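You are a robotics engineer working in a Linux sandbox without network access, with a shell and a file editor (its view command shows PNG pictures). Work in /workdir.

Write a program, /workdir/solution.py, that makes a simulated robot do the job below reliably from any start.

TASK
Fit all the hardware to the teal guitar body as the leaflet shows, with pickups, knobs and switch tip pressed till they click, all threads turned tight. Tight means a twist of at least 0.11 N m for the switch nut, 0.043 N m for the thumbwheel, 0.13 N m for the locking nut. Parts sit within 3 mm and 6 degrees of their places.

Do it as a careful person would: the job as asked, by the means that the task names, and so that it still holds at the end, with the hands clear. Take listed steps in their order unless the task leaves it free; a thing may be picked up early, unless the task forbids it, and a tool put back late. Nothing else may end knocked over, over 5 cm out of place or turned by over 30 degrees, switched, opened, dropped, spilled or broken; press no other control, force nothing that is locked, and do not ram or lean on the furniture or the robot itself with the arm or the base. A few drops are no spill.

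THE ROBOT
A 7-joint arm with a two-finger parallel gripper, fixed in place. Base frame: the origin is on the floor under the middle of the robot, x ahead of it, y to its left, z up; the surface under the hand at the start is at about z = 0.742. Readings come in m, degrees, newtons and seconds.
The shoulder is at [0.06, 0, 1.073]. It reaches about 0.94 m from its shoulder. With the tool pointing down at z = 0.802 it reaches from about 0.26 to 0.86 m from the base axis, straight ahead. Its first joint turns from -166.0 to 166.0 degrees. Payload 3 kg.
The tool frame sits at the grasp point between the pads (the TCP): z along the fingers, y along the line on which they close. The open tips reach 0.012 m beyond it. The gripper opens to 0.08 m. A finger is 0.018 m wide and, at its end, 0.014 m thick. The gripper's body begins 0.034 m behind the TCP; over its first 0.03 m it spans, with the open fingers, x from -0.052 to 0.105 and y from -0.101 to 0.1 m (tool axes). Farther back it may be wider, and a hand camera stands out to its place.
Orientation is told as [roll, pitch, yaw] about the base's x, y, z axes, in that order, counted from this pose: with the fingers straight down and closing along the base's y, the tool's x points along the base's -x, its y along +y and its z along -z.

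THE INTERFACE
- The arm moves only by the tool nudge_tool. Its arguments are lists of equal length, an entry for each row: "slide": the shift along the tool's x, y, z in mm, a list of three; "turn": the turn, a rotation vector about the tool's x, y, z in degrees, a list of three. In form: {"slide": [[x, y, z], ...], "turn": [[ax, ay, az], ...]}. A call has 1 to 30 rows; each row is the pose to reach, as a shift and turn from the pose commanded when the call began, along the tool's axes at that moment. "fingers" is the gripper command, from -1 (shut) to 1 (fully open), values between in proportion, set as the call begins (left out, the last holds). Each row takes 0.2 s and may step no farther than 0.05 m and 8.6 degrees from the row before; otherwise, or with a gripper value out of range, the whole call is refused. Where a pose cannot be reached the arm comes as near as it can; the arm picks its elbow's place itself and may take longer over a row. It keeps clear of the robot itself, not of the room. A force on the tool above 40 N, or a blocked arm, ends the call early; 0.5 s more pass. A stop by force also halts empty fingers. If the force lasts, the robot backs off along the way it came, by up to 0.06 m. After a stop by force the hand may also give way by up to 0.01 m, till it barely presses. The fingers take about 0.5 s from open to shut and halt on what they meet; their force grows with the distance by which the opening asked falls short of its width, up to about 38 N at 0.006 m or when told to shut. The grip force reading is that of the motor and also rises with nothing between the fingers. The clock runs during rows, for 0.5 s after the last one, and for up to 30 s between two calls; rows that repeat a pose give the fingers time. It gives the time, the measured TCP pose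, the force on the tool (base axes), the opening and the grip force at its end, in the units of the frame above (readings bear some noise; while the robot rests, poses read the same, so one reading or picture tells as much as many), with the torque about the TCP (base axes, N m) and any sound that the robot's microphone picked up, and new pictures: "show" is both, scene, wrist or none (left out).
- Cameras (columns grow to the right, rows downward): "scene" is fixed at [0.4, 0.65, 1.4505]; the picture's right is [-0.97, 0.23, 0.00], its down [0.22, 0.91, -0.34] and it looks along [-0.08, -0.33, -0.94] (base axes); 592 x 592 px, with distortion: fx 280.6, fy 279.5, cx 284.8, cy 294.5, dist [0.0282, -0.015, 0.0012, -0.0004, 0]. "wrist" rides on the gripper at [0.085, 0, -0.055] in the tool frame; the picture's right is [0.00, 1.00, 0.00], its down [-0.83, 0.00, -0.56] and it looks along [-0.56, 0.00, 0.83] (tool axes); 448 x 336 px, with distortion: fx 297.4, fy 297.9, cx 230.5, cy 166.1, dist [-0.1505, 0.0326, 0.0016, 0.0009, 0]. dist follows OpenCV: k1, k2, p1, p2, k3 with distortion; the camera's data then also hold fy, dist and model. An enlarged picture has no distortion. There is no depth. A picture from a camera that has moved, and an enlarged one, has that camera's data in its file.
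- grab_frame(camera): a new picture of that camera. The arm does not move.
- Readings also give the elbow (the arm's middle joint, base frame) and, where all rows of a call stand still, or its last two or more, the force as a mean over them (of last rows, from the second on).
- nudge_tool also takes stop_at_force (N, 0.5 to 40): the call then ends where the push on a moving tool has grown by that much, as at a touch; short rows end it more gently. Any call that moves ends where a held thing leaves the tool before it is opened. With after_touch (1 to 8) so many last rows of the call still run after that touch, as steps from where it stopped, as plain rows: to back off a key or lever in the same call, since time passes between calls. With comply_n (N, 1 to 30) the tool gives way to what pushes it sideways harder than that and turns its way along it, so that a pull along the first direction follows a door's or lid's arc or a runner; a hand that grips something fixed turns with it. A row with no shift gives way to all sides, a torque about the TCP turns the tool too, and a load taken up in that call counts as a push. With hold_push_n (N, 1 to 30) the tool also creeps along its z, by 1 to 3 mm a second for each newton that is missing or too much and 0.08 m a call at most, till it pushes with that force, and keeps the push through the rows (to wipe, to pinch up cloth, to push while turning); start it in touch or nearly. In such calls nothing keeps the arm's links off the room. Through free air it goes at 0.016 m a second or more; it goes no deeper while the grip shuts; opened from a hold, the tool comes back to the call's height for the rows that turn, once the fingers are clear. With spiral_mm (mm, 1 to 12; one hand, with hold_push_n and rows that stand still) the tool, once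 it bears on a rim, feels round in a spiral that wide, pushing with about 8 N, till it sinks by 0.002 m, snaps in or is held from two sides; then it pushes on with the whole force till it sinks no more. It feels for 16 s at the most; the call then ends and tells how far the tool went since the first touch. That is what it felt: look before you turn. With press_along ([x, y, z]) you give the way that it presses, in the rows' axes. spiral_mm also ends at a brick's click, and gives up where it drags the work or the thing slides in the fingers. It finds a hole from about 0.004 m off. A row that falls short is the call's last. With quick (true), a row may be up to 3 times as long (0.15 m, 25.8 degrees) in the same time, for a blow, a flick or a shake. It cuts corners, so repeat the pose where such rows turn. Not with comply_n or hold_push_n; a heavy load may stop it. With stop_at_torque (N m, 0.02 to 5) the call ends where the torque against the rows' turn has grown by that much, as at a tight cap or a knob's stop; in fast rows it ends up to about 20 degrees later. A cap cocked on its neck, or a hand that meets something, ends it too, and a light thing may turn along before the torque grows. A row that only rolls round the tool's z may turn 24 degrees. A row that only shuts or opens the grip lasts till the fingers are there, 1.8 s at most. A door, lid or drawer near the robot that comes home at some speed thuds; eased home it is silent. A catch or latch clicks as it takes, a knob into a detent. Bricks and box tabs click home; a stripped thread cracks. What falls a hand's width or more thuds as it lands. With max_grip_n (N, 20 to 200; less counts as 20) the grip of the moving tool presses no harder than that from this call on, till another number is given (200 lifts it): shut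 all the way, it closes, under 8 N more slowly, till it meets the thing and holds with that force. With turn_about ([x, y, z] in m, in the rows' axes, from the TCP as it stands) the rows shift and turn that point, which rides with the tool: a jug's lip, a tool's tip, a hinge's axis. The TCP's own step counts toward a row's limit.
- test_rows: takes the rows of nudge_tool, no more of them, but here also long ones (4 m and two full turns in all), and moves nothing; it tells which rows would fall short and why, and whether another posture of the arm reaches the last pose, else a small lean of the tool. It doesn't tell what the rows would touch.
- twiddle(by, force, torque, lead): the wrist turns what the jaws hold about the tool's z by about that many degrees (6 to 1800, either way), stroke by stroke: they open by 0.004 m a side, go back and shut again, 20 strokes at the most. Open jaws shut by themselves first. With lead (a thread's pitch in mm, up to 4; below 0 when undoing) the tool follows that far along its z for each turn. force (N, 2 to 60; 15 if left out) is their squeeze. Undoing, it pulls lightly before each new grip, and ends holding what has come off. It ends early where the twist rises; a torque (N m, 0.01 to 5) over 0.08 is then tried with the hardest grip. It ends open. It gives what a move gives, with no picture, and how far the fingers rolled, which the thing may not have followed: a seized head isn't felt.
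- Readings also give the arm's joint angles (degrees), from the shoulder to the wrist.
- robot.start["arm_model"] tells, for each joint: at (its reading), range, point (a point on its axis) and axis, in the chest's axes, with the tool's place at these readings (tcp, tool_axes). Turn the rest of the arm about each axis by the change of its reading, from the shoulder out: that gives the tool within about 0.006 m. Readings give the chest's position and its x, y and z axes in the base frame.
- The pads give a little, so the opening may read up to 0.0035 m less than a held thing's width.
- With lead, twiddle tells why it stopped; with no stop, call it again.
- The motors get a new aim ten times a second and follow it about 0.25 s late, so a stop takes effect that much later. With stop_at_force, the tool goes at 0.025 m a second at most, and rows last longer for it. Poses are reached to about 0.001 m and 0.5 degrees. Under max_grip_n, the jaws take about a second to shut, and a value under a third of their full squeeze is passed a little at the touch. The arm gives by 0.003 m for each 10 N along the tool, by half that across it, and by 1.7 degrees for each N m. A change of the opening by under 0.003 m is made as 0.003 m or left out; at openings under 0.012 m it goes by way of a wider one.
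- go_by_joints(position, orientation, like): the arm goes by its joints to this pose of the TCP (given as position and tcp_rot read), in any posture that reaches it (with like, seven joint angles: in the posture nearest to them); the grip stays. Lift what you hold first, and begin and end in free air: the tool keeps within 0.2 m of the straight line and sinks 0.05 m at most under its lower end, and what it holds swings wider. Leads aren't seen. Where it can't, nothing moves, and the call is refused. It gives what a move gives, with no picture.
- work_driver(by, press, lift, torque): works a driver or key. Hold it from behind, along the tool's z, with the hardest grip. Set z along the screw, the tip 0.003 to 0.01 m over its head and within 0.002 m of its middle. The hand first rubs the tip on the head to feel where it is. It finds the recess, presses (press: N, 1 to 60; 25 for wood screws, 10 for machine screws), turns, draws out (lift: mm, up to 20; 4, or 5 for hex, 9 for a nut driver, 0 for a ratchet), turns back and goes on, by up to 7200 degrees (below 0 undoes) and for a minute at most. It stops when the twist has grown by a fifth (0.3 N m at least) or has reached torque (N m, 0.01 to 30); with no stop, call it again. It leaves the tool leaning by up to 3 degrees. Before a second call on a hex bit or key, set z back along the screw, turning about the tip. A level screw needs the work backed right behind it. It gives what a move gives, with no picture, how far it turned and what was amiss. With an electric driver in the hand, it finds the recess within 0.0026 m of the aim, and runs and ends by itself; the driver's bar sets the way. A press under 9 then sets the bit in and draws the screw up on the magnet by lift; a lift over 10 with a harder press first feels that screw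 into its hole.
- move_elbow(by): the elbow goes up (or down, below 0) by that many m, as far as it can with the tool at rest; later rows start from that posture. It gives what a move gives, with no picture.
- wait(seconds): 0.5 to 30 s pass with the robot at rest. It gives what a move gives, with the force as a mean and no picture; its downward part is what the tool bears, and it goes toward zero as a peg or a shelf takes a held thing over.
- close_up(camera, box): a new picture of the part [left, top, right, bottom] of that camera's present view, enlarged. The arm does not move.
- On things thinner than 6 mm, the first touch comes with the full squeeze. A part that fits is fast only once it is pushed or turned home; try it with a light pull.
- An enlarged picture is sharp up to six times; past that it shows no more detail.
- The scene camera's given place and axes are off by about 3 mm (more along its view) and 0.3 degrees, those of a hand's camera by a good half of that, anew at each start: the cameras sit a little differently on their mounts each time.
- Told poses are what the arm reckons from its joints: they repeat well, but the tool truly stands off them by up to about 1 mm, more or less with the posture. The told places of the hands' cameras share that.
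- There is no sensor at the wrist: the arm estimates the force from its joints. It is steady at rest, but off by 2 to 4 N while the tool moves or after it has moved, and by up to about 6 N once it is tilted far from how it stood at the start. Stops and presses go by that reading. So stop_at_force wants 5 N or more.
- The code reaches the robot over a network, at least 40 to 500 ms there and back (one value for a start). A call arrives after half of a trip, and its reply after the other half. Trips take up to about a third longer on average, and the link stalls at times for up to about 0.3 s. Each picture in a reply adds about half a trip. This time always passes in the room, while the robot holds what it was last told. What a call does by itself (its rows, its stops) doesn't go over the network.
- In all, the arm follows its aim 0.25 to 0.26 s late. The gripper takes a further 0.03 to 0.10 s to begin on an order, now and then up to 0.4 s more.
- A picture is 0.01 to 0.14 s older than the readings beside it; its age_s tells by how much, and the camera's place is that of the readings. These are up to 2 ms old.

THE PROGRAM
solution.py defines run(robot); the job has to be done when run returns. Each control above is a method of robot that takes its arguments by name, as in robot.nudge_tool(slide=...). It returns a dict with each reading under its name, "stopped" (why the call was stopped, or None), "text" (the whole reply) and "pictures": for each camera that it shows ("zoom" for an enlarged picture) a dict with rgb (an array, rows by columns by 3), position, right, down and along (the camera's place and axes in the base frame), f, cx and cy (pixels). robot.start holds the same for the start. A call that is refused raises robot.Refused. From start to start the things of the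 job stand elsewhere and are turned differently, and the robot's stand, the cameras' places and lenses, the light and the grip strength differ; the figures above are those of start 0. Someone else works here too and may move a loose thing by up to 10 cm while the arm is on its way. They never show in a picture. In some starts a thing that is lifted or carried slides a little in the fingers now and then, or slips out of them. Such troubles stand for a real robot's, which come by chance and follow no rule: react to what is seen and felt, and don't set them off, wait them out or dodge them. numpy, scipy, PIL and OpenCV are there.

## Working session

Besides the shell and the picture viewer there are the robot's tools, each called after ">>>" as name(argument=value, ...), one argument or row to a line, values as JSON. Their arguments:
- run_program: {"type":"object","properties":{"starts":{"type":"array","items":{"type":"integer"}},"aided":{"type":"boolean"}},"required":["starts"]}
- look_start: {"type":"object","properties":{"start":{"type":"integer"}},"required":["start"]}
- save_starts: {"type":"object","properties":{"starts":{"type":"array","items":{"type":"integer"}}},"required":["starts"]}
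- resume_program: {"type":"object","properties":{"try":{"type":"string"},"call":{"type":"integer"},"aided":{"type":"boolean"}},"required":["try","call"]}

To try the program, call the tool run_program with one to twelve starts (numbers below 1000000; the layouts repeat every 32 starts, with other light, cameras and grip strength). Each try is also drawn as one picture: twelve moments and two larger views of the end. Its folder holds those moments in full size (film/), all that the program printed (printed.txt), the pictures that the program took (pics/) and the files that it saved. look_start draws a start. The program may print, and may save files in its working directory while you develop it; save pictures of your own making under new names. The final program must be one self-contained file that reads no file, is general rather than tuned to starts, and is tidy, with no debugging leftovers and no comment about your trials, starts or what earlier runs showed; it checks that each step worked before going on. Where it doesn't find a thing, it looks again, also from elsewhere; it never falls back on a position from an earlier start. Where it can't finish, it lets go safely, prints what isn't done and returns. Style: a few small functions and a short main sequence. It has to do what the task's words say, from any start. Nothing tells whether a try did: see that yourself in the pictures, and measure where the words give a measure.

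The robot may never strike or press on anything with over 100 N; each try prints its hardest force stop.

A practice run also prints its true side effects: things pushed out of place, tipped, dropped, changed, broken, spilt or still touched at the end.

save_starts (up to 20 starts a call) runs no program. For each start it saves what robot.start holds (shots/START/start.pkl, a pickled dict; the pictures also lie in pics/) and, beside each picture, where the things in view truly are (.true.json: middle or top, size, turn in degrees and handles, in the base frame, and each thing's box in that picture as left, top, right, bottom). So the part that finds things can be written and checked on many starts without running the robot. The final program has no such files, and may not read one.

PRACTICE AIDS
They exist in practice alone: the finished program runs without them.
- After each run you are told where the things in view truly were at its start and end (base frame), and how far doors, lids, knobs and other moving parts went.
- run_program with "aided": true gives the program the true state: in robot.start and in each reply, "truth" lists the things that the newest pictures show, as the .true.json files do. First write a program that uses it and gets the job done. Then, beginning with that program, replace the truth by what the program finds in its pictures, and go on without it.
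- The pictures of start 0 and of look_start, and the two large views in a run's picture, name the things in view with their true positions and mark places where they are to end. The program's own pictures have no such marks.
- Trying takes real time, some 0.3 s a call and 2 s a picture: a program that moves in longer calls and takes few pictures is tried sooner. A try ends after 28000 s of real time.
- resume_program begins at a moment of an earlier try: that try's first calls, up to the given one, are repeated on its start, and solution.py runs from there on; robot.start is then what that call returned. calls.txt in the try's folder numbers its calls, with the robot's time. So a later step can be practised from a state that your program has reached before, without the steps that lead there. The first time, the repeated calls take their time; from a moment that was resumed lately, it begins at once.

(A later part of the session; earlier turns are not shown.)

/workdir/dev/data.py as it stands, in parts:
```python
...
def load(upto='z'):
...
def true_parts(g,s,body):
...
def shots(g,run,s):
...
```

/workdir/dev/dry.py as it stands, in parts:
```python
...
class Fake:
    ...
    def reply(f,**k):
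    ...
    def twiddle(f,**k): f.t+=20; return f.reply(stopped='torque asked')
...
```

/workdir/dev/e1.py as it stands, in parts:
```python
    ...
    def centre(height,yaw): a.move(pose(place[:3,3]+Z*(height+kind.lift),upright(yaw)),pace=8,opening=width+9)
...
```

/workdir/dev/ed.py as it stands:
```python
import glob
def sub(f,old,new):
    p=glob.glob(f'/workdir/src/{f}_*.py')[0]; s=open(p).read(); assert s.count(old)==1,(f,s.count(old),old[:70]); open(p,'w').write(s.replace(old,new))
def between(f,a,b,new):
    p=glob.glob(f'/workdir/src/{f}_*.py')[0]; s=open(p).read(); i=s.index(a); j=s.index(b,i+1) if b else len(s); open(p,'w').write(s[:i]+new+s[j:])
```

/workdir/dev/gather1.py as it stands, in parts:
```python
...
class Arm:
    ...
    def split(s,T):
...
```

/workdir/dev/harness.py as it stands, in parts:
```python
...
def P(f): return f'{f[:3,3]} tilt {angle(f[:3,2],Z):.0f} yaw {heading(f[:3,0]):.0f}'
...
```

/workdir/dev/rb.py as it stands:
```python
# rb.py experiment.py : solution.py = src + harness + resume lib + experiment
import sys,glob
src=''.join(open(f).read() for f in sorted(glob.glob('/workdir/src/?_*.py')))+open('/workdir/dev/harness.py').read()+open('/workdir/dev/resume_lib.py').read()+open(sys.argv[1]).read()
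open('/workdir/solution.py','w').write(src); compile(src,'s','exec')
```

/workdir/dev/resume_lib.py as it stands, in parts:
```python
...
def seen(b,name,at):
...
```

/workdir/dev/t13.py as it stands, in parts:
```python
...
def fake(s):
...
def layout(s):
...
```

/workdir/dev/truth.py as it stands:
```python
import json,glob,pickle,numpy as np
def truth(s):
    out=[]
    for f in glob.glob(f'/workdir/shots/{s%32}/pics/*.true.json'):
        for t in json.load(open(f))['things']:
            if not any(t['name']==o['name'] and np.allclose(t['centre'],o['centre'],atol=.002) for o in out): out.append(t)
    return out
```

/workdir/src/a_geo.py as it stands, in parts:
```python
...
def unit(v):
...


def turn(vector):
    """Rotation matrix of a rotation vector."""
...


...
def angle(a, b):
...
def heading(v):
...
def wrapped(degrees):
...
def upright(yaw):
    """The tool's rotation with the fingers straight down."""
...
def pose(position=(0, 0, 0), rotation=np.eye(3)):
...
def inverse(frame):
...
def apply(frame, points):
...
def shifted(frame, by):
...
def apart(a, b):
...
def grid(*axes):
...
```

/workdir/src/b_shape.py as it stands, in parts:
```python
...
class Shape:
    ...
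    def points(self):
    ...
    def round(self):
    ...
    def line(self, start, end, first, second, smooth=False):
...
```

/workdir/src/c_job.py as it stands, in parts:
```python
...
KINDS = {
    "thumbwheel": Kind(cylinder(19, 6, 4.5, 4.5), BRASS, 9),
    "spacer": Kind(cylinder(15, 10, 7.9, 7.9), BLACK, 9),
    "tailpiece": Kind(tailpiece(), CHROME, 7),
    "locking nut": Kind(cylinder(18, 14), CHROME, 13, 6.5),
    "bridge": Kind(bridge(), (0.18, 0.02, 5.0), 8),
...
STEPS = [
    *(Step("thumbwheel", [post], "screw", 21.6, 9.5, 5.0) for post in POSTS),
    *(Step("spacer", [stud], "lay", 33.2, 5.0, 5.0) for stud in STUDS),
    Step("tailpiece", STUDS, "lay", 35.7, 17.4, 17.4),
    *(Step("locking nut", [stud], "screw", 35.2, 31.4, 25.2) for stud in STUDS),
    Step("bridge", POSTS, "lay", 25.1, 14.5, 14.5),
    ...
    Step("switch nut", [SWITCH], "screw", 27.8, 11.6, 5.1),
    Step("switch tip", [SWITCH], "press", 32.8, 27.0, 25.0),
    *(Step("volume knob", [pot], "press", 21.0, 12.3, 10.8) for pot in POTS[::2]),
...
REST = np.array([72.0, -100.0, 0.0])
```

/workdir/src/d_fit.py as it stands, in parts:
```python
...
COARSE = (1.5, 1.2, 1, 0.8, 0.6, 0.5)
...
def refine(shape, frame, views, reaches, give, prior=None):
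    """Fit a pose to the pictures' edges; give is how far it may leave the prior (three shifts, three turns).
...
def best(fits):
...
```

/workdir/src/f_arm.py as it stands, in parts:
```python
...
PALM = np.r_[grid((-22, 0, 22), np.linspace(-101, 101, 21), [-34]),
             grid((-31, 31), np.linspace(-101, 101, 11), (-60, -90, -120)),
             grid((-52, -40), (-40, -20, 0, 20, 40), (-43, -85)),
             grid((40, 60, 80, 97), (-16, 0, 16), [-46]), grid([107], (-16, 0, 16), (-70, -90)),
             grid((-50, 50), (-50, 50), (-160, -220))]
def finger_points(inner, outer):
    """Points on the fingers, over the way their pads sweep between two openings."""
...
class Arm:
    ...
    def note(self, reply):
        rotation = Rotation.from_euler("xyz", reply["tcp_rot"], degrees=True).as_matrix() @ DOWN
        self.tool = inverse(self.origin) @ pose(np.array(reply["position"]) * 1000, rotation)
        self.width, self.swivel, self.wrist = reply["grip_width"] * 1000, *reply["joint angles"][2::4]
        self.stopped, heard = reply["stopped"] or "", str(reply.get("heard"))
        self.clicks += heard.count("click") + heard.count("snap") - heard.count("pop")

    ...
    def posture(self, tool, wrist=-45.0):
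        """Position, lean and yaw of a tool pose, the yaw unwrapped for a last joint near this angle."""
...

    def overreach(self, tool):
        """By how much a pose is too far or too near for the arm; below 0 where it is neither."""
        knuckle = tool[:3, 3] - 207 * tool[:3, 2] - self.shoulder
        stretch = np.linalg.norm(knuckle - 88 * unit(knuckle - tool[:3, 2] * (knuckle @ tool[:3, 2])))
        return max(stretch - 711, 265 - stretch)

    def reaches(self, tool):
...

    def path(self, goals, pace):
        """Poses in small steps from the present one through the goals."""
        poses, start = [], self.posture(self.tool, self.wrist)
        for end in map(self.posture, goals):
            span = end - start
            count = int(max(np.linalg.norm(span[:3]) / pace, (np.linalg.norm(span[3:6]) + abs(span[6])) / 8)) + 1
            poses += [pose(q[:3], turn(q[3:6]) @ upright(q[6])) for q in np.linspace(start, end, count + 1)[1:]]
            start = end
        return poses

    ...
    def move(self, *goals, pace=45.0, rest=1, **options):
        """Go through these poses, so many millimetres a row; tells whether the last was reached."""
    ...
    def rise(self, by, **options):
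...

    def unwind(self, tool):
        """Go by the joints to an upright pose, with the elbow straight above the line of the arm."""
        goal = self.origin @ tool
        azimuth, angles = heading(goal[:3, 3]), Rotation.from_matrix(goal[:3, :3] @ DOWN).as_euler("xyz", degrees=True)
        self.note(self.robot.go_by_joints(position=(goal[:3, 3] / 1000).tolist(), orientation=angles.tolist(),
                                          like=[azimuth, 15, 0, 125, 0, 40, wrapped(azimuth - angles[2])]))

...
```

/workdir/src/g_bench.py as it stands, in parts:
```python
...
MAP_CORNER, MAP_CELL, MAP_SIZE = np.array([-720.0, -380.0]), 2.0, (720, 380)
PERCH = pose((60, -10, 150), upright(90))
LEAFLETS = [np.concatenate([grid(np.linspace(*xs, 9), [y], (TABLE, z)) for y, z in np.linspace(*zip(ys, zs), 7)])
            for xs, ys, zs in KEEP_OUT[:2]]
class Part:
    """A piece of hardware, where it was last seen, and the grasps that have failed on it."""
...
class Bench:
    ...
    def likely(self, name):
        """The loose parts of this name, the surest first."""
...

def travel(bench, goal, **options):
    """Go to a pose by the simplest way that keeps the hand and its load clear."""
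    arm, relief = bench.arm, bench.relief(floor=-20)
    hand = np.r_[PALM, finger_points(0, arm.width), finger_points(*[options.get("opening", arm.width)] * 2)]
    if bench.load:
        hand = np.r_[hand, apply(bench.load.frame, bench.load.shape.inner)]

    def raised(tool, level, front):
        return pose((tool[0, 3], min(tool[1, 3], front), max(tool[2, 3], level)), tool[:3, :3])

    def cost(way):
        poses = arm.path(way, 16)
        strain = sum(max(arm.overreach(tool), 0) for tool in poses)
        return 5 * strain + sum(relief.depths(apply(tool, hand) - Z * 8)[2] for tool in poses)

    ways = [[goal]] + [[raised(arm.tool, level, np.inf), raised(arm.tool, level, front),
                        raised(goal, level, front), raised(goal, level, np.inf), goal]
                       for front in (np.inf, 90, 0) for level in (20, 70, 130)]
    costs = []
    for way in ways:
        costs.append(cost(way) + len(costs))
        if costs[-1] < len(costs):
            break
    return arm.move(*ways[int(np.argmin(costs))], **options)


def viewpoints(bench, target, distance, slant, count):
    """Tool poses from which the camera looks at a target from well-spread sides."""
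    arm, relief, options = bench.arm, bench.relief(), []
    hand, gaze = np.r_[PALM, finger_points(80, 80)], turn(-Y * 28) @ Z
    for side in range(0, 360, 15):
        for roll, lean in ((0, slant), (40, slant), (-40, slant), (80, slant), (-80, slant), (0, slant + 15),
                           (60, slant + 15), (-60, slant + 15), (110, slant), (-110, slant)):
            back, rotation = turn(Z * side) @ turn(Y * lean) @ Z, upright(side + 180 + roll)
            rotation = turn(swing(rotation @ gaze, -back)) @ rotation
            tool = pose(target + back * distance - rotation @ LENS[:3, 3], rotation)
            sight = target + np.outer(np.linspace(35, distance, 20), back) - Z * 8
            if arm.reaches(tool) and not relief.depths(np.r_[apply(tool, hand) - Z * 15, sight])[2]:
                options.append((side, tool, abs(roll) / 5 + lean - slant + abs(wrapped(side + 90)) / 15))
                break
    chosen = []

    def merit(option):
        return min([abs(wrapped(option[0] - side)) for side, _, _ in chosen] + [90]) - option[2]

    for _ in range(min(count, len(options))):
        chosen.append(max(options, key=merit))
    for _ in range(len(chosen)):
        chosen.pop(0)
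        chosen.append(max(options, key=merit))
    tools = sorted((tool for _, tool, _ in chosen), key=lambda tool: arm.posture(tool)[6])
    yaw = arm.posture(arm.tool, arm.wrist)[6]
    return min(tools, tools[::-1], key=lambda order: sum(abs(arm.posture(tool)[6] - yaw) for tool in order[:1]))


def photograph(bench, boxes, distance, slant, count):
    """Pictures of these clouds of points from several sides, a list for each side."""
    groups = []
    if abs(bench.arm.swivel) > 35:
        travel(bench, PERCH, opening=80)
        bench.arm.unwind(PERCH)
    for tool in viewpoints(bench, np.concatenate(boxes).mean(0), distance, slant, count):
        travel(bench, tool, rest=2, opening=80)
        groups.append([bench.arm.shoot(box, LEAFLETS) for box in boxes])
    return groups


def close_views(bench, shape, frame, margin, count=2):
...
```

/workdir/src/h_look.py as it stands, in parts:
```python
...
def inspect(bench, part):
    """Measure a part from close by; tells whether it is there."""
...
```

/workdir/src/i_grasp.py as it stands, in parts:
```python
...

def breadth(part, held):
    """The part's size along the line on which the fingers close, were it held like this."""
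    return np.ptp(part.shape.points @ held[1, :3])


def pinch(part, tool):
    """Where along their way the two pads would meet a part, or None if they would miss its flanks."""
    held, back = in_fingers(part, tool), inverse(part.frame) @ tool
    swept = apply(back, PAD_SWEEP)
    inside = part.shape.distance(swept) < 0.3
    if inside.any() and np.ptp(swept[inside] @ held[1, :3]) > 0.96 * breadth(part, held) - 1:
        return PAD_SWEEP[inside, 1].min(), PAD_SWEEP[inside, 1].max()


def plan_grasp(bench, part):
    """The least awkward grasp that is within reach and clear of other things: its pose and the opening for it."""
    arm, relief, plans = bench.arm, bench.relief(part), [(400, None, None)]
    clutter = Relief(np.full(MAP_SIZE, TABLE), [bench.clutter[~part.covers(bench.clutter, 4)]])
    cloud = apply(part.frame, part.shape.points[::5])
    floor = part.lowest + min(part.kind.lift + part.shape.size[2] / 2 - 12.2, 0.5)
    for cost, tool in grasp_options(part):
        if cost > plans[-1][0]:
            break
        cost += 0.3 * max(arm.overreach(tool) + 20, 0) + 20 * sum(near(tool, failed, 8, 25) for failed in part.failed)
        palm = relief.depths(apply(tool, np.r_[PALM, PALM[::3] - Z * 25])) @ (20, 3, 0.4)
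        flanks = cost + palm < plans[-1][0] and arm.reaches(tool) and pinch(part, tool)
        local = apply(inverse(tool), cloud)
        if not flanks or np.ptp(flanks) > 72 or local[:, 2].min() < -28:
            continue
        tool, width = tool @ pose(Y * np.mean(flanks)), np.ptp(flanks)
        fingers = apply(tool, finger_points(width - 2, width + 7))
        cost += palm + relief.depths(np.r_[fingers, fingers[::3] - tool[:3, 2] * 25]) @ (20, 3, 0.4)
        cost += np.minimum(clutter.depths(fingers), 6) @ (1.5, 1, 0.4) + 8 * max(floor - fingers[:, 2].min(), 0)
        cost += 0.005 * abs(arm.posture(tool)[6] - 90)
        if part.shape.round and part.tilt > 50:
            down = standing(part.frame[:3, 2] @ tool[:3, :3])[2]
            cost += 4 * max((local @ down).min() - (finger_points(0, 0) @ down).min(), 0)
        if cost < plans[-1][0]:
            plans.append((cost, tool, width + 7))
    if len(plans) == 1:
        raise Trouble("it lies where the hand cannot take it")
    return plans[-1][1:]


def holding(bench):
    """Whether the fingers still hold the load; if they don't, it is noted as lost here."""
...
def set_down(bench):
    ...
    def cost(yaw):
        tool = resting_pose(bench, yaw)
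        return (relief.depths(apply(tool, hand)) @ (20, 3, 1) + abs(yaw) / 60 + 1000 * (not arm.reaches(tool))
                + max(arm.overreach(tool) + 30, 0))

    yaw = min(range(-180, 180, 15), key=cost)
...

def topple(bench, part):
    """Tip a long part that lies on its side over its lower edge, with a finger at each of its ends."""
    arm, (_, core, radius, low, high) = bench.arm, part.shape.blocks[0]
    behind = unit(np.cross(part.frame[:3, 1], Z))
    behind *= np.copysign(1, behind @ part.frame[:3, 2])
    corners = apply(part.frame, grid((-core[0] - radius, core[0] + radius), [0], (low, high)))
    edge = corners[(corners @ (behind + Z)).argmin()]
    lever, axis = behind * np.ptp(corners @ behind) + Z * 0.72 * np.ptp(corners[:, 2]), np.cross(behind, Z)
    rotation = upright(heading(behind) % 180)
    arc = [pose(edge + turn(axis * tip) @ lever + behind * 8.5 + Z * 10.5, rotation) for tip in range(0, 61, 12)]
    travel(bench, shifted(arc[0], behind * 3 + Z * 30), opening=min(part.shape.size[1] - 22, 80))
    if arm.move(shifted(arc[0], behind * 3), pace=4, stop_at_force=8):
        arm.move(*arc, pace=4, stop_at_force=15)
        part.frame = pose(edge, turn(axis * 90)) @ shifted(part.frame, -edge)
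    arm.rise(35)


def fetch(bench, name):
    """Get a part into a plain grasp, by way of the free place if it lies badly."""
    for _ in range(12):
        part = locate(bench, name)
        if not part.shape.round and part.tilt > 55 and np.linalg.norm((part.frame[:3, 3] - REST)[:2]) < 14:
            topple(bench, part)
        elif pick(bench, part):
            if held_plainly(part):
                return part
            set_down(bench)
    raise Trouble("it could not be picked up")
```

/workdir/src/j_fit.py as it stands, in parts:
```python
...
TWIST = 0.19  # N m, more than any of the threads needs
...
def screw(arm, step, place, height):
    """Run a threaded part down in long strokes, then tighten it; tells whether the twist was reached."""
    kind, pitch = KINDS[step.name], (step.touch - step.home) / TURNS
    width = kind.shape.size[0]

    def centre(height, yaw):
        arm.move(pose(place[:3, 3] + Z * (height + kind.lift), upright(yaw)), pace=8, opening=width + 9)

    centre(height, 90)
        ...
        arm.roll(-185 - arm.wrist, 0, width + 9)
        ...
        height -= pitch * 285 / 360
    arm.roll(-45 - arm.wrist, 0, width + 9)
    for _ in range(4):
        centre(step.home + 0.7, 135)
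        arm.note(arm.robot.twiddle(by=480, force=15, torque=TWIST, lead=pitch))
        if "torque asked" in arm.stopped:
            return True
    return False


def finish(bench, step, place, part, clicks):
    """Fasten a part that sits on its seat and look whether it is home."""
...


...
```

View /workdir/runs/017_start12/film.png

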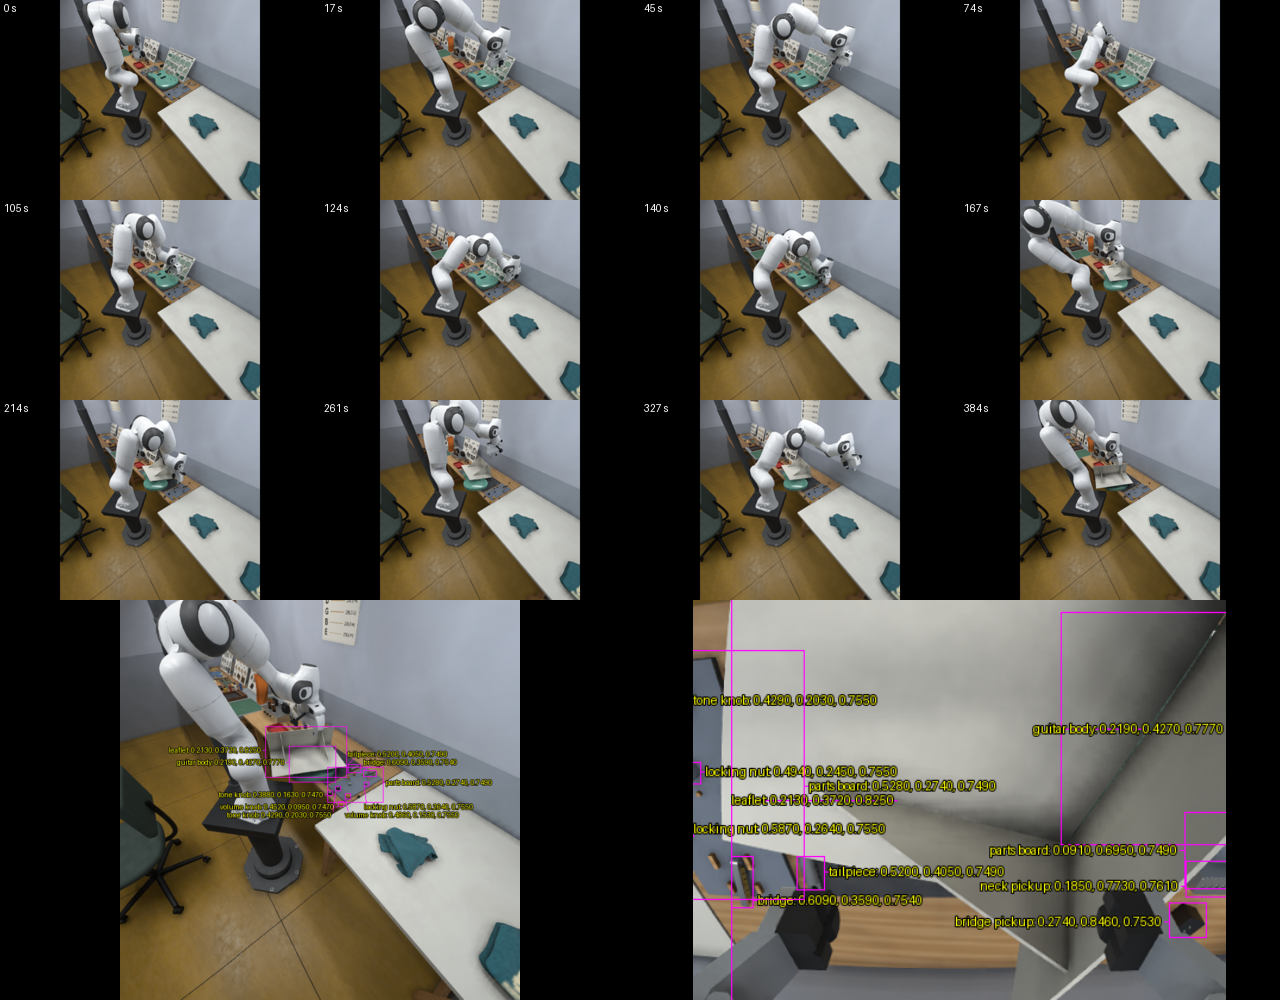

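```bash
cd /workdir/dev; python3 - <<'E'
from ed import *
between('f','    def overreach(self','    def path(','''    def joints(self, tool):
        """For a tool pose with the elbow straight up: the wrist's distance from the shoulder and its three angles."""
        fingers = tool[:3, 2]
        forearm = knuckle = tool[:3, 3] - 207 * fingers - self.shoulder
        for _ in range(4):
            crank = unit(forearm - fingers * (forearm @ fingers))
            wrist = knuckle - 88 * crank
            stretch, side = np.linalg.norm(wrist), unit((-wrist[1], wrist[0], 0))
            droop = np.arccos(min((stretch ** 2 + 393 ** 2 - 327 ** 2) / (2 * stretch * 393), 1)) + 0.211
            forearm = np.cos(droop) * wrist + np.sin(droop) * np.cross(side, wrist)
        twist = self.posture(tool)[6] - heading(tool[:3, 3] - self.shoulder)
        return (stretch, heading((fingers @ unit(np.cross(side, forearm)), fingers @ side)), angle(forearm, fingers),
                wrapped(heading((-crank @ tool[:3, 0], crank @ tool[:3, 1])) + twist) - twist)

    def overreach(self, tool):
        """By how much a pose is too far, too near or too twisted for the arm; below 0 where it is none of these."""
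        stretch, roll, bend, spin = self.joints(tool)
        return max(stretch - 711, 280 - stretch, min(abs(roll) - 105, 50), 2 * (8 - bend), 2 * (abs(spin + 45) - 155))

''')
sub('f','''    def unwind(self, tool):
        """Go by the joints to an upright pose, with the elbow straight above the line of the arm."""
        goal = self.origin @ tool
''','''    def perch(self):
        """A pose high over the body in which the arm is at ease."""
        ahead = unit((np.array([60, 0, 0]) - self.shoulder) * (1, 1, 0))
        return pose(self.shoulder * (1, 1, 0) + 540 * ahead + 150 * Z, upright(heading(ahead)))

    def unwind(self):
        """Go by the joints to the perch, with the elbow straight above the line of the arm."""
        goal = self.origin @ self.perch()
''')
sub('f','''        self.width, self.swivel, self.wrist = reply["grip_width"] * 1000, *reply["joint angles"][2::4]
''','''        self.width, (swivel, roll, self.wrist) = reply["grip_width"] * 1000, reply["joint angles"][2::2]
        self.wound_up = abs(swivel) > 40 or abs(roll) > 120
''')
sub('g','''PERCH = pose((60, -10, 150), upright(90))
''','')
between('g','def travel(','def viewpoints','''def route(bench, goal, opening):
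    """The simplest way to a pose that keeps the hand and its load clear, and whether it is tight all the same."""
    arm, relief = bench.arm, bench.relief(floor=-20)
    hand = np.r_[PALM, finger_points(0, arm.width), finger_points(opening, opening)]
    if bench.load:
        hand = np.r_[hand, apply(bench.load.frame, bench.load.shape.points[::7])]

    def raised(tool, level, front):
        return pose((tool[0, 3], min(tool[1, 3], front), max(tool[2, 3], level)), tool[:3, :3])

    options = []
    for level, front in [(None, None)] + [(z, y) for y in (np.inf, 90, 0) for z in (20, 70, 130)]:
        way = [goal] if level is None else [raised(arm.tool, level, np.inf), raised(arm.tool, level, front),
                                            raised(goal, level, front), raised(goal, level, np.inf), goal]
        poses = arm.path(way, 14)
        depths = np.minimum([relief.depths(apply(tool, hand) - Z * 8) for tool in poses], 20)
        strain = sum(np.clip(arm.overreach(tool), 0, 20) for tool in poses)
        options.append((depths.sum(0) @ (20, 3, 0.4) + 2 * strain + len(options), way, depths[:, 0].max() > 12))
        if options[-1][0] < len(options):
            break
    return min(options, key=lambda option: option[0])[1:]


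def travel(bench, goal, **options):
    """Go to a pose, slowly where the way is tight, and by way of the perch if it fails; tells whether it got there."""
    arm = bench.arm
    for attempt in range(2):
        way, tight = route(bench, goal, options.get("opening", arm.width))
        guard = dict(stop_at_force=12) if tight or attempt else {}
        if arm.move(*way, **options, **guard):
            return True
        if not attempt and (not bench.load or holding(bench)):
            unwind(bench)
        else:
            return False


def unwind(bench):
    """Take the hand to the perch and bring the arm's joints back to the middle of their ranges."""
    arm = bench.arm
    way, tight = route(bench, arm.perch(), arm.width)
    arm.move(*way, **(dict(stop_at_force=12) if tight else {}))
    if arm.tool[2, 3] > 90 and arm.tool[1, 3] < 130:
        arm.unwind()


''')
sub('g','''    if abs(bench.arm.swivel) > 35:
        travel(bench, PERCH, opening=80)
        bench.arm.unwind(PERCH)
''','''    if bench.arm.wound_up:
        unwind(bench)
''')
sub('g','arm.reaches(tool) and not','arm.overreach(tool) < 0 and not')
sub('i','arm.reaches(tool) and pinch','strain < 0 and pinch')
sub('i','''        cost += 0.3 * max(arm.overreach(tool) + 20, 0) + 20''','''        strain = arm.overreach(tool)
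        cost += 0.3 * max(strain + 20, 0) + 20''')
sub('i','''        return (relief.depths(apply(tool, hand)) @ (20, 3, 1) + abs(yaw) / 60 + 1000 * (not arm.reaches(tool))
                + max(arm.overreach(tool) + 30, 0))
''','''        strain = arm.overreach(tool)
        return relief.depths(apply(tool, hand)) @ (20, 3, 1) + abs(yaw) / 60 + 1000 * (strain > 0) + max(strain + 40, 0)
''')
between('i','def breadth','def pinch','''def breadth(part, held):
    """The size of the part's main block along the line on which the fingers close, were it held like this."""
    (_, core, radius, low, high), line = part.shape.blocks[0], np.abs(held[1, :3])
    return 2 * (core @ line[:2] + radius * np.hypot(*line[:2])) + (high - low) * line[2]


''')
between('i','def topple','def fetch','''def topple(bench, part):
    """Roll a long part that lies on its side over its lower edge, with the fingertips on the edge above it."""
    arm, (_, core, radius, low, high) = bench.arm, part.shape.blocks[0]
    ahead = unit(np.cross(part.frame[:3, 1], Z))
    ahead *= -np.copysign(1, ahead @ part.frame[:3, 2])
    corners = apply(part.frame, grid((-core[0] - radius, core[0] + radius), [0], (low, high)))
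    edge, axis = corners[(corners @ (ahead - Z)).argmax()], np.cross(Z, ahead)
    lever, rotation = Z * np.ptp(corners[:, 2]) - ahead * 3, upright(heading(ahead) % 180)
    start = pose(edge + lever + ahead * 7.5 + Z * 12, rotation)
    if travel(bench, shifted(start, Z * 25), opening=30):
        arm.move(shifted(start, Z * 5), pace=6)
        if not arm.move(shifted(start, -Z * 6), pace=1, stop_at_force=6):
            arm.move(*(shifted(arm.tool, turn(axis * tip) @ lever - lever - Z) for tip in range(0, 61, 10)), pace=3)
            part.frame = pose(edge, turn(axis * 90)) @ shifted(part.frame, -edge)
        arm.rise(35)


''')
E
grep -n "reaches\b\|PERCH\|swivel" ../src/*.py harness.py t13.py | grep -v "def refine\|enumerate(reaches)"
cat > e2.py <<'E'
FOLDER='017_start30'
def experiment(b):
    p=Part('bridge',pose((74.4,-100.5,6),turn(Z*-90)@turn(Y*90)),1)
    vs=close_views(b,p.shape,p.frame,12,2)
    p.frame=best(refine(p.shape,pose((74.4,-100.5,6),turn(Z*y)@turn(Y*90)),vs,COARSE,(3,3,3,10,10,10)) for y in (90,-90))[1]
    b.loose=[p]; inspect(b,p); print(P(p.frame),seen(b,'bridge',REST))
    for k in range(3):
        topple(b,p); print('after',P(p.frame),seen(b,'bridge',REST)); p.score=.3; ok=inspect(b,p); print(ok,P(p.frame),p.score)
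        if p.tilt<30: break
E
python3 rb.py e2.py
```

```text
../src/f_arm.py:35:        self.width, (swivel, roll, self.wrist) = reply["grip_width"] * 1000, reply["joint angles"][2::2]
../src/f_arm.py:36:        self.wound_up = abs(swivel) > 40 or abs(roll) > 120
```

>>> resume_program(
  try="017_start30",
  call=141,
  aided=true,
)

```text
start 30: the program ran to its end; ended at 233 s after 27 calls; force stops 0; side effects: none; picture: runs/019_start30/film.png
truly, at the start (base frame, m): small pickup ring middle [0.026, 0.592, 0.757], turned 45.0 degrees; large pickup ring middle [0.074, 0.64, 0.757], turned 45.0 degrees; switch washer middle [-0.042, 0.588, 0.756], turned -45.0 degrees; bridge middle [0.666, 0.284, 0.746], turned 152.0 degrees; tailpiece middle [0.581, 0.199, 0.753], turned 10.0 degrees; neck pickup middle [0.094, 0.802, 0.757], turned -129.0 degrees; bridge pickup middle [0.227, 0.806, 0.753], turned 35.0 degrees; locking nut middle [0.511, 0.252, 0.755], turned -102.0 degrees; locking nut middle [0.47, 0.194, 0.755], turned -24.0 degrees; volume knob middle [0.506, 0.165, 0.755], turned 96.0 degrees; tone knob middle [0.432, 0.165, 0.755], turned -177.0 degrees; volume knob middle [0.431, 0.095, 0.755], turned -99.0 degrees; tone knob middle [0.48, 0.119, 0.753], turned -67.0 degrees; parts board middle [0.083, 0.648, 0.749], turned -45.0 degrees; guitar body middle [0.289, 0.444, 0.777], turned -45.0 degrees; leaflet middle [0.462, 0.618, 0.882], turned -45.0 degrees
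truly, at the end (base frame, m): small pickup ring middle [0.026, 0.592, 0.757], turned 45.0 degrees; large pickup ring middle [0.074, 0.64, 0.757], turned 45.0 degrees; switch washer middle [-0.042, 0.588, 0.756], turned -45.0 degrees; bridge middle [0.275, 0.324, 0.79], turned -135.0 degrees; tailpiece middle [0.581, 0.199, 0.753], turned 10.0 degrees; neck pickup middle [0.094, 0.802, 0.757], turned -129.0 degrees; locking nut middle [0.511, 0.252, 0.755], turned -102.0 degrees; thumbwheel middle [0.448, 0.262, 0.758], turned -45.0 degrees; locking nut middle [0.47, 0.194, 0.755], turned -24.0 degrees; volume knob middle [0.506, 0.165, 0.755], turned 96.0 degrees; tone knob middle [0.432, 0.165, 0.755], turned -177.0 degrees; volume knob middle [0.431, 0.095, 0.755], turned -99.0 degrees; tone knob middle [0.48, 0.119, 0.753], turned -68.0 degrees; guitar body middle [0.289, 0.444, 0.777], turned -45.0 degrees; parts board middle [0.493, 0.238, 0.749], turned -45.0 degrees; leaflet middle [0.462, 0.618, 0.882], turned -45.0 degrees
[  74.2 -100.4    6. ] tilt 90 yaw -59 [  73.9 -100.4    6.3] tilt 90 yaw 90
after [ 74.1 -87.4   5.9] tilt 0 yaw -90 [ 73.9 -93.4   6.3] tilt 0 yaw -90
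True [ 74.2 -93.3   6. ] tilt 0 yaw 90 0.542853597103259
```

```bash
cd /workdir/dev; python3 - <<'E'
from ed import *
sub('i','part.frame = pose(edge, turn(axis * 90)) @ shifted(part.frame, -edge)','part.frame = pose(edge - ahead * 4, turn(axis * 90)) @ shifted(part.frame, -edge)')
sub('c','"press", 32.8, 27.0, 25.0)','"press", 35.8, 29.0, 27.6)')
between('j','    arm.roll(-45 - arm.wrist','def finish','''    arm.roll(-45 - arm.wrist, 0, width + 9)
    centre(step.home + 0.7, 135)
    arm.note(arm.robot.twiddle(by=480, force=32, torque=TWIST, lead=pitch))
    return "torque asked" in arm.stopped


''')
sub('j','''tells whether the twist was reached."""''','''tells whether the twist was felt."""''')
E
time python3 t13.py $(seq 0 31) 2>&1 | sed 's/ [0-9]s;/;/g; s/ [0-9]s$//; s/small ring(0) L0 H0 m0 x0 w50 d\[0. [0-9.]*\];//' | cut -c1-330
```

```text
0; small ring(0) L0 H0 m0 x0 w50 d[0. 5.]
1; locking nut(0) L40 H40 m0 x-0 w25 d[0. 0.]; neck pickup(0) L40 H40 m0 x-0 w75 d[  0. 573.]; small ring(0) L0 H0 m0 x0 w50 d[0. 1.]
2; bridge pickup(0) L18 H18 m18 x0 w43 d[0. 3.]; small ring(0) L0 H0 m0 x0 w50 d[0. 5.]
3; tailpiece(25) L7 H18 m18 x0 w26 d[0. 0.]; locking nut FAIL
5; neck pickup(0) L30 H30 m18 x9 w39 d[0. 0.]; switch tip(90) L34 H58 m10 x-6 w18 d[0. 0.]
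6; switch tip(90) L10 H88 m0 x-3 w18 d[0. 0.]
7;  switch tip(90) L15 H80 m2 x-3 w18 d[2. 2.] 12s
8; small ring(0) L0 H0 m0 x0 w50 d[0. 2.]
12; tailpiece(0) L12 H12 m27 x-28 w32 d[3. 3.]; bridge pickup(0) L40 H40 m0 x0 w42 d[0. 0.]; small ring(0) L0 H0 m0 x0 w50 d[0. 5.]
13; neck pickup(0) L24 H24 m18 x0 w39 d[0. 0.]
14; bridge pickup(0) L30 H30 m35 x0 w55 d[0. 0.]
15; locking nut(0) L24 H24 m0 x-6 w25 d[0. 0.]; small ring(0) L0 H0 m0 x0 w50 d[0. 2.]
16; small ring(0) L0 H0 m0 x0 w50 d[0. 5.]
17; tailpiece(24) L6 H18 m18 x0 w26 d[0. 0.]; neck pickup(0) L41 H41 m44 x0 w52 d[1. 1.] 14s
18; locking nut(0) L36 H36 m15 x6 w26 d[3. 3.] 23s; neck pickup(0) L43 H43 m38 x-0 w54 d[0. 0.]; small ring(0) L0 H0 m0 x0 w50 d[0. 2.]
19; bridge pickup(0) L24 H24 m33 x-0 w54 d[0. 0.]; small ring(0) L0 H0 m0 x0 w50 d[0. 2.]
20; neck pickup(0) L18 H18 m18 x0 w38 d[0. 0.]
21; spacer(0) L40 H40 m0 x-6 w22 d[0. 0.]; bridge pickup FAIL; switch tip(90) L34 H58 m10 x-6 w18 d[0. 0.]
22; bridge(0) L16 H16 m24 x0 w26 d[0. 0.]; bridge pickup(0) L18 H18 m18 x0 w43 d[0. 0.]; neck pickup(0) L49 H49 m31 x12 w42 d[0. 0.]; small ring(0) L0 H0 m0 x0 w50 d[0. 2.]
23; neck pickup(0) L48 H48 m12 x13 w38 d[0. 0.]; small ring(0) L0 H0 m0 x0 w50 d[0. 5.]
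24; neck pickup(0) L27 H27 m27 x0 w38 d[0. 0.]
25; bridge(0) L24 H24 m24 x-22 w27 d[0. 0.]; bridge pickup(0) L24 H24 m18 x0 w44 d[0. 0.]
26; small ring(0) L0 H0 m0 x0 w50 d[0. 2.]
27; spacer FAIL; locking nut(130) L42 H88 m0 x-0 w25 d[0. 0.]; bridge(0) L0 H0 m24 x0 w26 d[0. 0.]; neck pickup(0) L48 H48 m0 x0 w37 d[0. 0.]; small ring(0) L0 H0 m0 x0 w50 d[0. 2.]
28;  switch tip(90) L10 H80 m0 x3 w18 d[0. 0.]
29; bridge pickup(0) L24 H24 m24 x24 w48 d[0. 0.]; neck pickup(0) L0 H0 m24 x0 w44 d[0. 0.]; small ring(0) L0 H0 m0 x0 w50 d[0. 5.]
30; bridge pickup(0) L18 H18 m18 x-0 w43 d[0. 0.]; neck pickup(0) L40 H40 m0 x0 w37 d[0. 0.]; tone knob(37) L37 H0 m0 x-0 w31 d[0. 0.]
31; tailpiece(0) L32 H32 m24 x-24 w31 d[1. 1.]; small ring(0) L0 H0 m0 x0 w50 d[0. 5.]
real	4m27.191s
user	4m23.185s
sys	0m2.230s
```

```bash
cd /workdir/dev; cat > t19.py <<'E'
from t13 import *
def corner_of(R,op=0):
    pts=finger_points(op,op)@R.T; return pts[pts[:,2].argmin()]
for s,name in ((3,'locking nut'),(27,'spacer'),(21,'bridge pickup'),(18,'locking nut'),(17,'neck pickup'),(7,'switch tip'),(12,'tailpiece')):
    b=layout(s); part=max(b.likely(name),key=lambda p:p.frame[1,3]); order=[st.name for st in STEPS]
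    b.loose=[p for p in b.loose if order.index(p.name)>=order.index(name)]
    rel=b.relief(part); top=np.r_[part.frame[:2,3],apply(part.frame,part.shape.points)[:,2].max()]; res=[]
    hand=np.r_[PALM,finger_points(0,0)]
    for yaw in range(-180,180,10):
        for pitch in range(-70,71,5):
            for roll in (-20,-10,0,10,20):
                R=upright(yaw)@turn(Y*pitch)@turn(X*roll); T=pose(top-corner_of(R),R); d=rel.depths(apply(T,hand))
                if d[1]==0:
                    o=b.arm.overreach(T)
                    if o<0: res.append((d[2]>0,abs(pitch)+2*abs(roll),yaw,pitch,roll,round(o)))
    print(s,name,part.frame[:3,3],'yaw',round(heading(part.frame[:3,0])),'shoulder',b.arm.shoulder,len(res),sorted(res)[:4])
    print('   near',[(p.name,p.frame[:3,3].round().tolist()) for p in b.loose if p is not part and apart(p.frame,part.frame)<150])
E
python3 t19.py; python3 - <<'E'
from t13 import *
for s in (3,27,21,18,12):
    b,body=fake(s); print(s,[(n,p.round().tolist(),round(y)) for n,p,t,y in true_parts(g,s,body) if n not in KINDS], [t.get('size') for t in truth(s) if t['name']=='parts board'])
E
```

```text
3 locking nut [261.51 265.64 -37.  ] yaw 81 shoulder [ 101.77 -526.39  289.  ] 0 []
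   near [('bridge', [293.0, 183.0, -33.0])]
27 spacer [246.66 255.74 -39.  ] yaw 18 shoulder [  51.5  -526.46  289.  ] 0 []
   near [('bridge', [294.0, 176.0, -32.0])]
21 bridge pickup [-285.    224.25  -31.  ] yaw -93 shoulder [ 109.   -558.75  289.  ] 13 [(np.False_, 70, -100, 70, 0, -1), (np.False_, 70, -90, 50, -10, -1), (np.False_, 75, -90, 55, -10, -2), (np.False_, 80, -90, 60, -10, -4)]
   near []
18 locking nut [303.58 278.01 -37.  ] yaw 13 shoulder [ 151.41 -476.33  289.  ] 7 [(np.True_, 70, 100, -30, -20, -51), (np.True_, 75, -60, 55, 10, -19), (np.True_, 75, -50, 55, -10, -7), (np.True_, 75, 100, -35, -20, -42)]
   near []
17 neck pickup [-355.8   263.52  -31.  ] yaw 83 shoulder [  51.5  -476.12  289.  ] 3 [(np.True_, 55, 120, -35, -10, -16), (np.True_, 60, 120, -40, -10, -12), (np.True_, 80, -60, 60, -10, -2)]
   near []
7 switch tip [-276.6   185.73  -39.  ] yaw 11 shoulder [  51.64 -576.53  289.1 ] 256 [(np.False_, 20, -110, 20, 0, 0), (np.False_, 20, -100, 20, 0, -6), (np.False_, 20, 70, -20, 0, -2), (np.False_, 20, 80, -20, 0, -7)]
   near []
12 tailpiece [297.57 235.23 -37.  ] yaw 138 shoulder [ 151.27 -526.25  289.  ] 178 [(np.False_, 20, -50, 20, 0, -5), (np.False_, 20, 130, -20, 0, -47), (np.False_, 25, -50, 25, 0, -22), (np.False_, 25, 130, -25, 0, -52)]
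   near [('bridge', [286.0, 116.0, -30.0])]
3 [] []
27 [] []
21 [] []
18 [] []
12 [] []
```

```bash
cd /workdir/dev; cat > t19.py <<'E'
from t13 import *
for s,name in ((3,'locking nut'),(27,'spacer'),(21,'bridge pickup'),(18,'locking nut'),(17,'neck pickup'),(1,'locking nut'),(22,'neck pickup')):
    b=layout(s); part=max(b.likely(name),key=lambda p:p.frame[1,3]); order=[st.name for st in STEPS]
    b.loose=[p for p in b.loose if order.index(p.name)>=order.index(name)]
    rel=b.relief(part); top=np.r_[part.frame[:2,3],apply(part.frame,part.shape.points)[:,2].max()]; res=[]
    hand=np.r_[PALM,finger_points(80,80)]; t=time.time()
    for yaw in range(-180,180,10):
        for pitch in range(-50,51,10):
          for side in (-1,1):
            for roll in (0,5):
                R=upright(yaw)@turn(Y*pitch)@turn(X*roll*side); tips=np.array([(x,side*50,12) for x in (0,-8,8)])@R.T; tip=tips[(tips[:,2]+(0,1e-6,1e-6)).argmin()]
                T=pose(top-tip+Z*.5,R); d=rel.depths(apply(T,hand))
                if d[1]==0:
                    o=b.arm.overreach(T)
                    if o<0: res.append((int(d[2]>0),abs(pitch)+2*abs(roll),yaw,pitch,roll,side,round(o)))
    print(s,name,part.frame[:3,3],'yaw',round(heading(part.frame[:3,0])),len(res),sum(r[0]==0 for r in res),sorted(res)[:4],round(time.time()-t))
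E
python3 t19.py
```

```text
3 locking nut [261.51 265.64 -37.  ] yaw 81 11 1 [(0, 60, -20, 50, 5, 1, -7), (1, 20, -180, -20, 0, -1, -14), (1, 20, 170, -20, 0, -1, -26), (1, 30, -180, -30, 0, -1, -1)] 0
27 spacer [246.66 255.74 -39.  ] yaw 18 1 0 [(1, 30, 170, -30, 0, -1, -15)] 0
21 bridge pickup [-285.    224.25  -31.  ] yaw -93 5 1 [(0, 40, -70, 40, 0, 1, -1), (1, 40, -60, 40, 0, 1, -3), (1, 40, 110, -40, 0, -1, -1), (1, 50, -70, 40, 5, 1, -7)] 0
18 locking nut [303.58 278.01 -37.  ] yaw 13 41 14 [(0, 20, 70, -20, 0, 1, -22), (0, 30, 70, -20, 5, 1, -27), (0, 30, 90, -30, 0, 1, -8), (0, 40, -110, 40, 0, -1, -11)] 0
17 neck pickup [-355.8   263.52  -31.  ] yaw 83 38 6 [(0, 30, 150, -30, 0, -1, -33), (0, 30, 160, -30, 0, -1, -38), (0, 40, 150, -40, 0, -1, -24), (0, 40, 160, -40, 0, -1, -40)] 0
1 locking nut [300.4  255.03 -37.  ] yaw -177 173 106 [(0, 0, -180, 0, 0, -1, -66), (0, 0, -170, 0, 0, -1, -62), (0, 0, 50, 0, 0, 1, -36), (0, 0, 60, 0, 0, 1, -28)] 0
22 neck pickup [-280.84  240.89  -31.  ] yaw 26 0 0 [] 0
```

```bash
cd /workdir/dev; cat > mv.py <<'E'
# things that turn up at a new place away from the body (moved by someone, dropped or pushed)
import sys,pickle,glob,numpy as np
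from truth import truth
for d in sorted(sum([glob.glob(f'/workdir/runs/{r}_start*') for r in sys.argv[1:]],[])):
    D=pickle.load(open(d+'/shots.pkl','rb')); back=np.linalg.inv(D['origin']); s=int(d.split('start')[-1]); known=[(t['name'],np.array(t['centre'])) for t in truth(s)]; out=[]
    for p in D['shots']:
        T=p['truth']; T=T['things'] if isinstance(T,dict) else T
        for t in T:
            if 'centre' not in t: continue
            c=np.array(t['centre']); same=[k for n,k in known if n==t['name']]
            if not any(np.linalg.norm(k-c)<.008 for k in same):
                known.append((t['name'],c)); q=(back@np.r_[c*1000,1])[:3]
                if q[2]<-5 and abs(q[0])>130 or t['name'] in('guitar body','leaflet','parts board'): out.append(f"{p['n']}:{t['name']}{q.round().astype(int).tolist()}"+(f"d{min(np.linalg.norm(k-c) for k in same)*1000:.0f}" if same else 'new'))
    print(d[14:],*[o for o in out if not o.endswith('new')])
E
python3 mv.py 016 017 | cut -c1-420
```

```text
016_start0
016_start1 684:bridge[372, -109, -37]d10 696:volume knob[280, -61, -28]d8
016_start13
016_start14 103:bridge pickup[-339, 244, -30]d20 114:bridge pickup[-349, 256, -30]d16 169:large pickup ring[-321, -1, -29]d10 179:large pickup ring[-321, 15, -29]d16 207:switch nut[-310, -118, -26]d12 207:switch tip[-252, -92, -30]d8 251:small pickup ring[-323, -62, -27]d18
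016_start2 408:spacer[342, 60, -29]d18
016_start23 10:thumbwheel[241, 36, -25]d51 11:parts board[289, 1, -34]d598 30:spacer[251, 264, -38]d437
016_start30 2:parts board[289, 0, -35]d580 10:thumbwheel[241, 36, -26]d50 30:spacer[272, 295, -39]d281 236:small pickup ring[-281, -81, -27]d11 236:large pickup ring[-283, -37, -25]d26 306:large pickup ring[-280, -26, -27]d12 358:small pickup ring[-287, -67, -29]d14 368:small pickup ring[-285, -50, -29]d16 368:large pickup ring[-278, -2, -27]d17 368:switch washer[-336, -118, -28]d13 368:switch nut[-283, -119, -26]d13
016_start33 2:volume knob[356, -29, -30]d74 2:tone knob[290, 34, -30]d213
016_start4
016_start5 10:thumbwheel[241, 34, -26]d49 30:spacer[247, 267, -39]d96 77:parts board[-291, -1, -35]d581 181:large pickup ring[-294, -33, -30]d21 314:small pickup ring[-303, -48, -27]d35 324:small pickup ring[-304, -31, -25]d18 324:large pickup ring[-296, -21, -30]d10
016_start6 10:spacer[278, 35, -31]d99 240:bridge[287, 105, -30]d25 494:small pickup ring[-321, -62, -29]d14 532:small pickup ring[-322, -51, -29]d11
016_start9
017_start1
017_start12 31:spacer[263, 235, -39]d322 122:small pickup ring[-322, -92, -27]d28 122:large pickup ring[-316, -25, -27]d19 122:switch washer[-373, -141, -28]d34 122:tailpiece[190, 87, -35]d87 122:bridge pickup[-297, 223, -31]d19 122:switch nut[-322, -144, -26]d34 122:switch tip[-306, 42, -31]d14
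017_start21
017_start23 10:thumbwheel[241, 36, -24]d51 11:parts board[289, 1, -33]d598 30:spacer[251, 264, -37]d437
017_start30 2:parts board[289, 0, -35]d580 10:thumbwheel[241, 35, -26]d50 33:spacer[272, 295, -39]d281
017_start7
```

```bash
cd /workdir/dev; cat > alltruth.py <<'E'
# merge what all runs told of each layout's start
import pickle,glob,json,collections,numpy as np
from truth import truth
WANT={'thumbwheel':2,'spacer':2,'tailpiece':1,'locking nut':2,'bridge':1,'bridge pickup':1,'neck pickup':1,'large pickup ring':1,'small pickup ring':1,'switch washer':1,'switch nut':1,'switch tip':1,'volume knob':2,'tone knob':2,'parts board':2,'leaflet':2,'guitar body':1}
A={s:truth(s,False) for s in range(32)}
for f in sorted(glob.glob('/workdir/runs/0[12]*_start*/shots.pkl')):
    s=int(f.split('start')[-1].split('/')[0])%32
    for p in pickle.load(open(f,'rb'))['shots']:
        if not any(t[0] in('survey','find_body') for t in p['tag']) or any(t[0]=='assemble' for t in p['tag']): continue
        T=p['truth']; T=T['things'] if isinstance(T,dict) else T
        for t in T:
            same=[o for o in A[s] if o['name']==t['name']]
            if 'centre' in t and len(same)<WANT.get(t['name'],0) and not any(np.allclose(t['centre'],o['centre'],atol=.004) for o in same): A[s].append(t)
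pickle.dump(A,open('alltruth.pkl','wb'))
for s in range(32):
    m=collections.Counter(WANT)-collections.Counter(t['name'] for t in A[s]); print(s,[k for k in m.elements() if k not in('leaflet','parts board','guitar body')],end=' ')
E
cat > truth.py <<'E'
import json,glob,pickle,numpy as np
def truth(s,merged=True):
    if merged: return pickle.load(open('/workdir/dev/alltruth.pkl','rb'))[s%32]
    out=[]
    for f in glob.glob(f'/workdir/shots/{s%32}/pics/*.true.json'):
        for t in json.load(open(f))['things']:
            if not any(t['name']==o['name'] and np.allclose(t['centre'],o['centre'],atol=.002) for o in out): out.append(t)
    return out
E
python3 alltruth.py; echo; python3 - <<'E'
from t13 import *
for s in range(32):
    b,body=fake(s); print(s,[(n,p[:2].round().astype(int).tolist()) for n,p,t,y in true_parts(g,s,body) if n in KINDS and p[1]>215 and p[0]>0],end=' ')
print()
for s in (0,1,2,5,12,23,30,21,7):
    b,body=fake(s); print(s,[(t['name'],apply(inverse(body),np.array(t['centre'])*1000).round().tolist(),round(t['yaw']-heading(body[:3,0])),t.get('size')) for t in truth(s) if t['name'] in('parts board','leaflet')])
E
```

```text
0 ['volume knob', 'tone knob', 'tone knob'] 1 [] 2 ['volume knob', 'tone knob', 'tone knob'] 3 ['switch washer', 'switch nut', 'switch tip'] 4 [] 5 [] 6 ['volume knob', 'tone knob'] 7 ['volume knob', 'tone knob', 'tone knob'] 8 ['spacer', 'volume knob', 'tone knob'] 9 ['tone knob'] 10 ['locking nut', 'volume knob', 'tone knob'] 11 ['switch washer', 'switch nut', 'tone knob'] 12 ['tone knob'] 13 [] 14 ['tone knob'] 15 ['spacer', 'volume knob', 'tone knob'] 16 ['volume knob', 'tone knob', 'tone knob'] 17 ['spacer', 'switch nut', 'switch tip'] 18 ['volume knob', 'tone knob', 'tone knob'] 19 ['volume knob', 'tone knob', 'tone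 knob'] 20 ['switch nut', 'switch tip', 'tone knob'] 21 ['volume knob', 'tone knob', 'tone knob'] 22 ['volume knob', 'tone knob', 'tone knob'] 23 [] 24 ['switch washer', 'switch nut', 'switch tip'] 25 ['volume knob', 'tone knob', 'tone knob'] 26 ['volume knob', 'tone knob', 'tone knob'] 27 ['volume knob', 'tone knob', 'tone knob'] 28 ['volume knob', 'tone knob', 'tone knob'] 29 ['volume knob', 'tone knob', 'tone knob'] 30 [] 31 ['spacer', 'spacer', 'switch tip'] 
0 [] 1 [('locking nut', [300, 255])] 2 [] 3 [('locking nut', [262, 266])] 4 [] 5 [('spacer', [342, 280]), ('spacer', [247, 266])] 6 [] 7 [] 8 [('bridge', [318, 226])] 9 [] 10 [] 11 [('tailpiece', [312, 220]), ('spacer', [360, 224])] 12 [('tailpiece', [298, 235]), ('spacer', [264, 233])] 13 [('locking nut', [271, 225])] 14 [] 15 [('locking nut', [280, 226])] 16 [('volume knob', [332, 261])] 17 [('locking nut', [286, 235])] 18 [('spacer', [296, 222]), ('locking nut', [304, 278])] 19 [('spacer', [289, 245])] 20 [] 21 [('spacer', [265, 236])] 22 [('bridge', [283, 218])] 23 [('bridge', [285, 230]), ('spacer', [238, 296])] 24 [] 25 [('bridge', [304, 215])] 26 [('bridge', [292, 226])] 27 [('spacer', [247, 256])] 28 [] 29 [] 30 [('spacer', [238, 306])] 31 [('tailpiece', [314, 225])] 
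0 []
1 []
2 []
5 [('parts board', [289.0, -1.0, -35.0], 0, [0.14, 0.304, 0.019]), ('leaflet', [-1.0, 245.0, 98.0], 0, [0.42, 0.155, 0.283]), ('parts board', [-291.0, -2.0, -35.0], 0, [0.14, 0.304, 0.019])]
12 []
23 [('parts board', [-322.0, 46.0, -35.0], -1, [0.14, 0.304, 0.019]), ('parts board', [276.0, 33.0, -35.0], 0, [0.14, 0.304, 0.019]), ('leaflet', [-13.0, 279.0, 98.0], 0, [0.42, 0.155, 0.283])]
30 [('parts board', [-325.0, 11.0, -35.0], 0, [0.14, 0.304, 0.019]), ('leaflet', [-36.0, 258.0, 98.0], 0, [0.42, 0.155, 0.283]), ('parts board', [255.0, 11.0, -35.0], 0, [0.14, 0.304, 0.019])]
21 []
7 []
```

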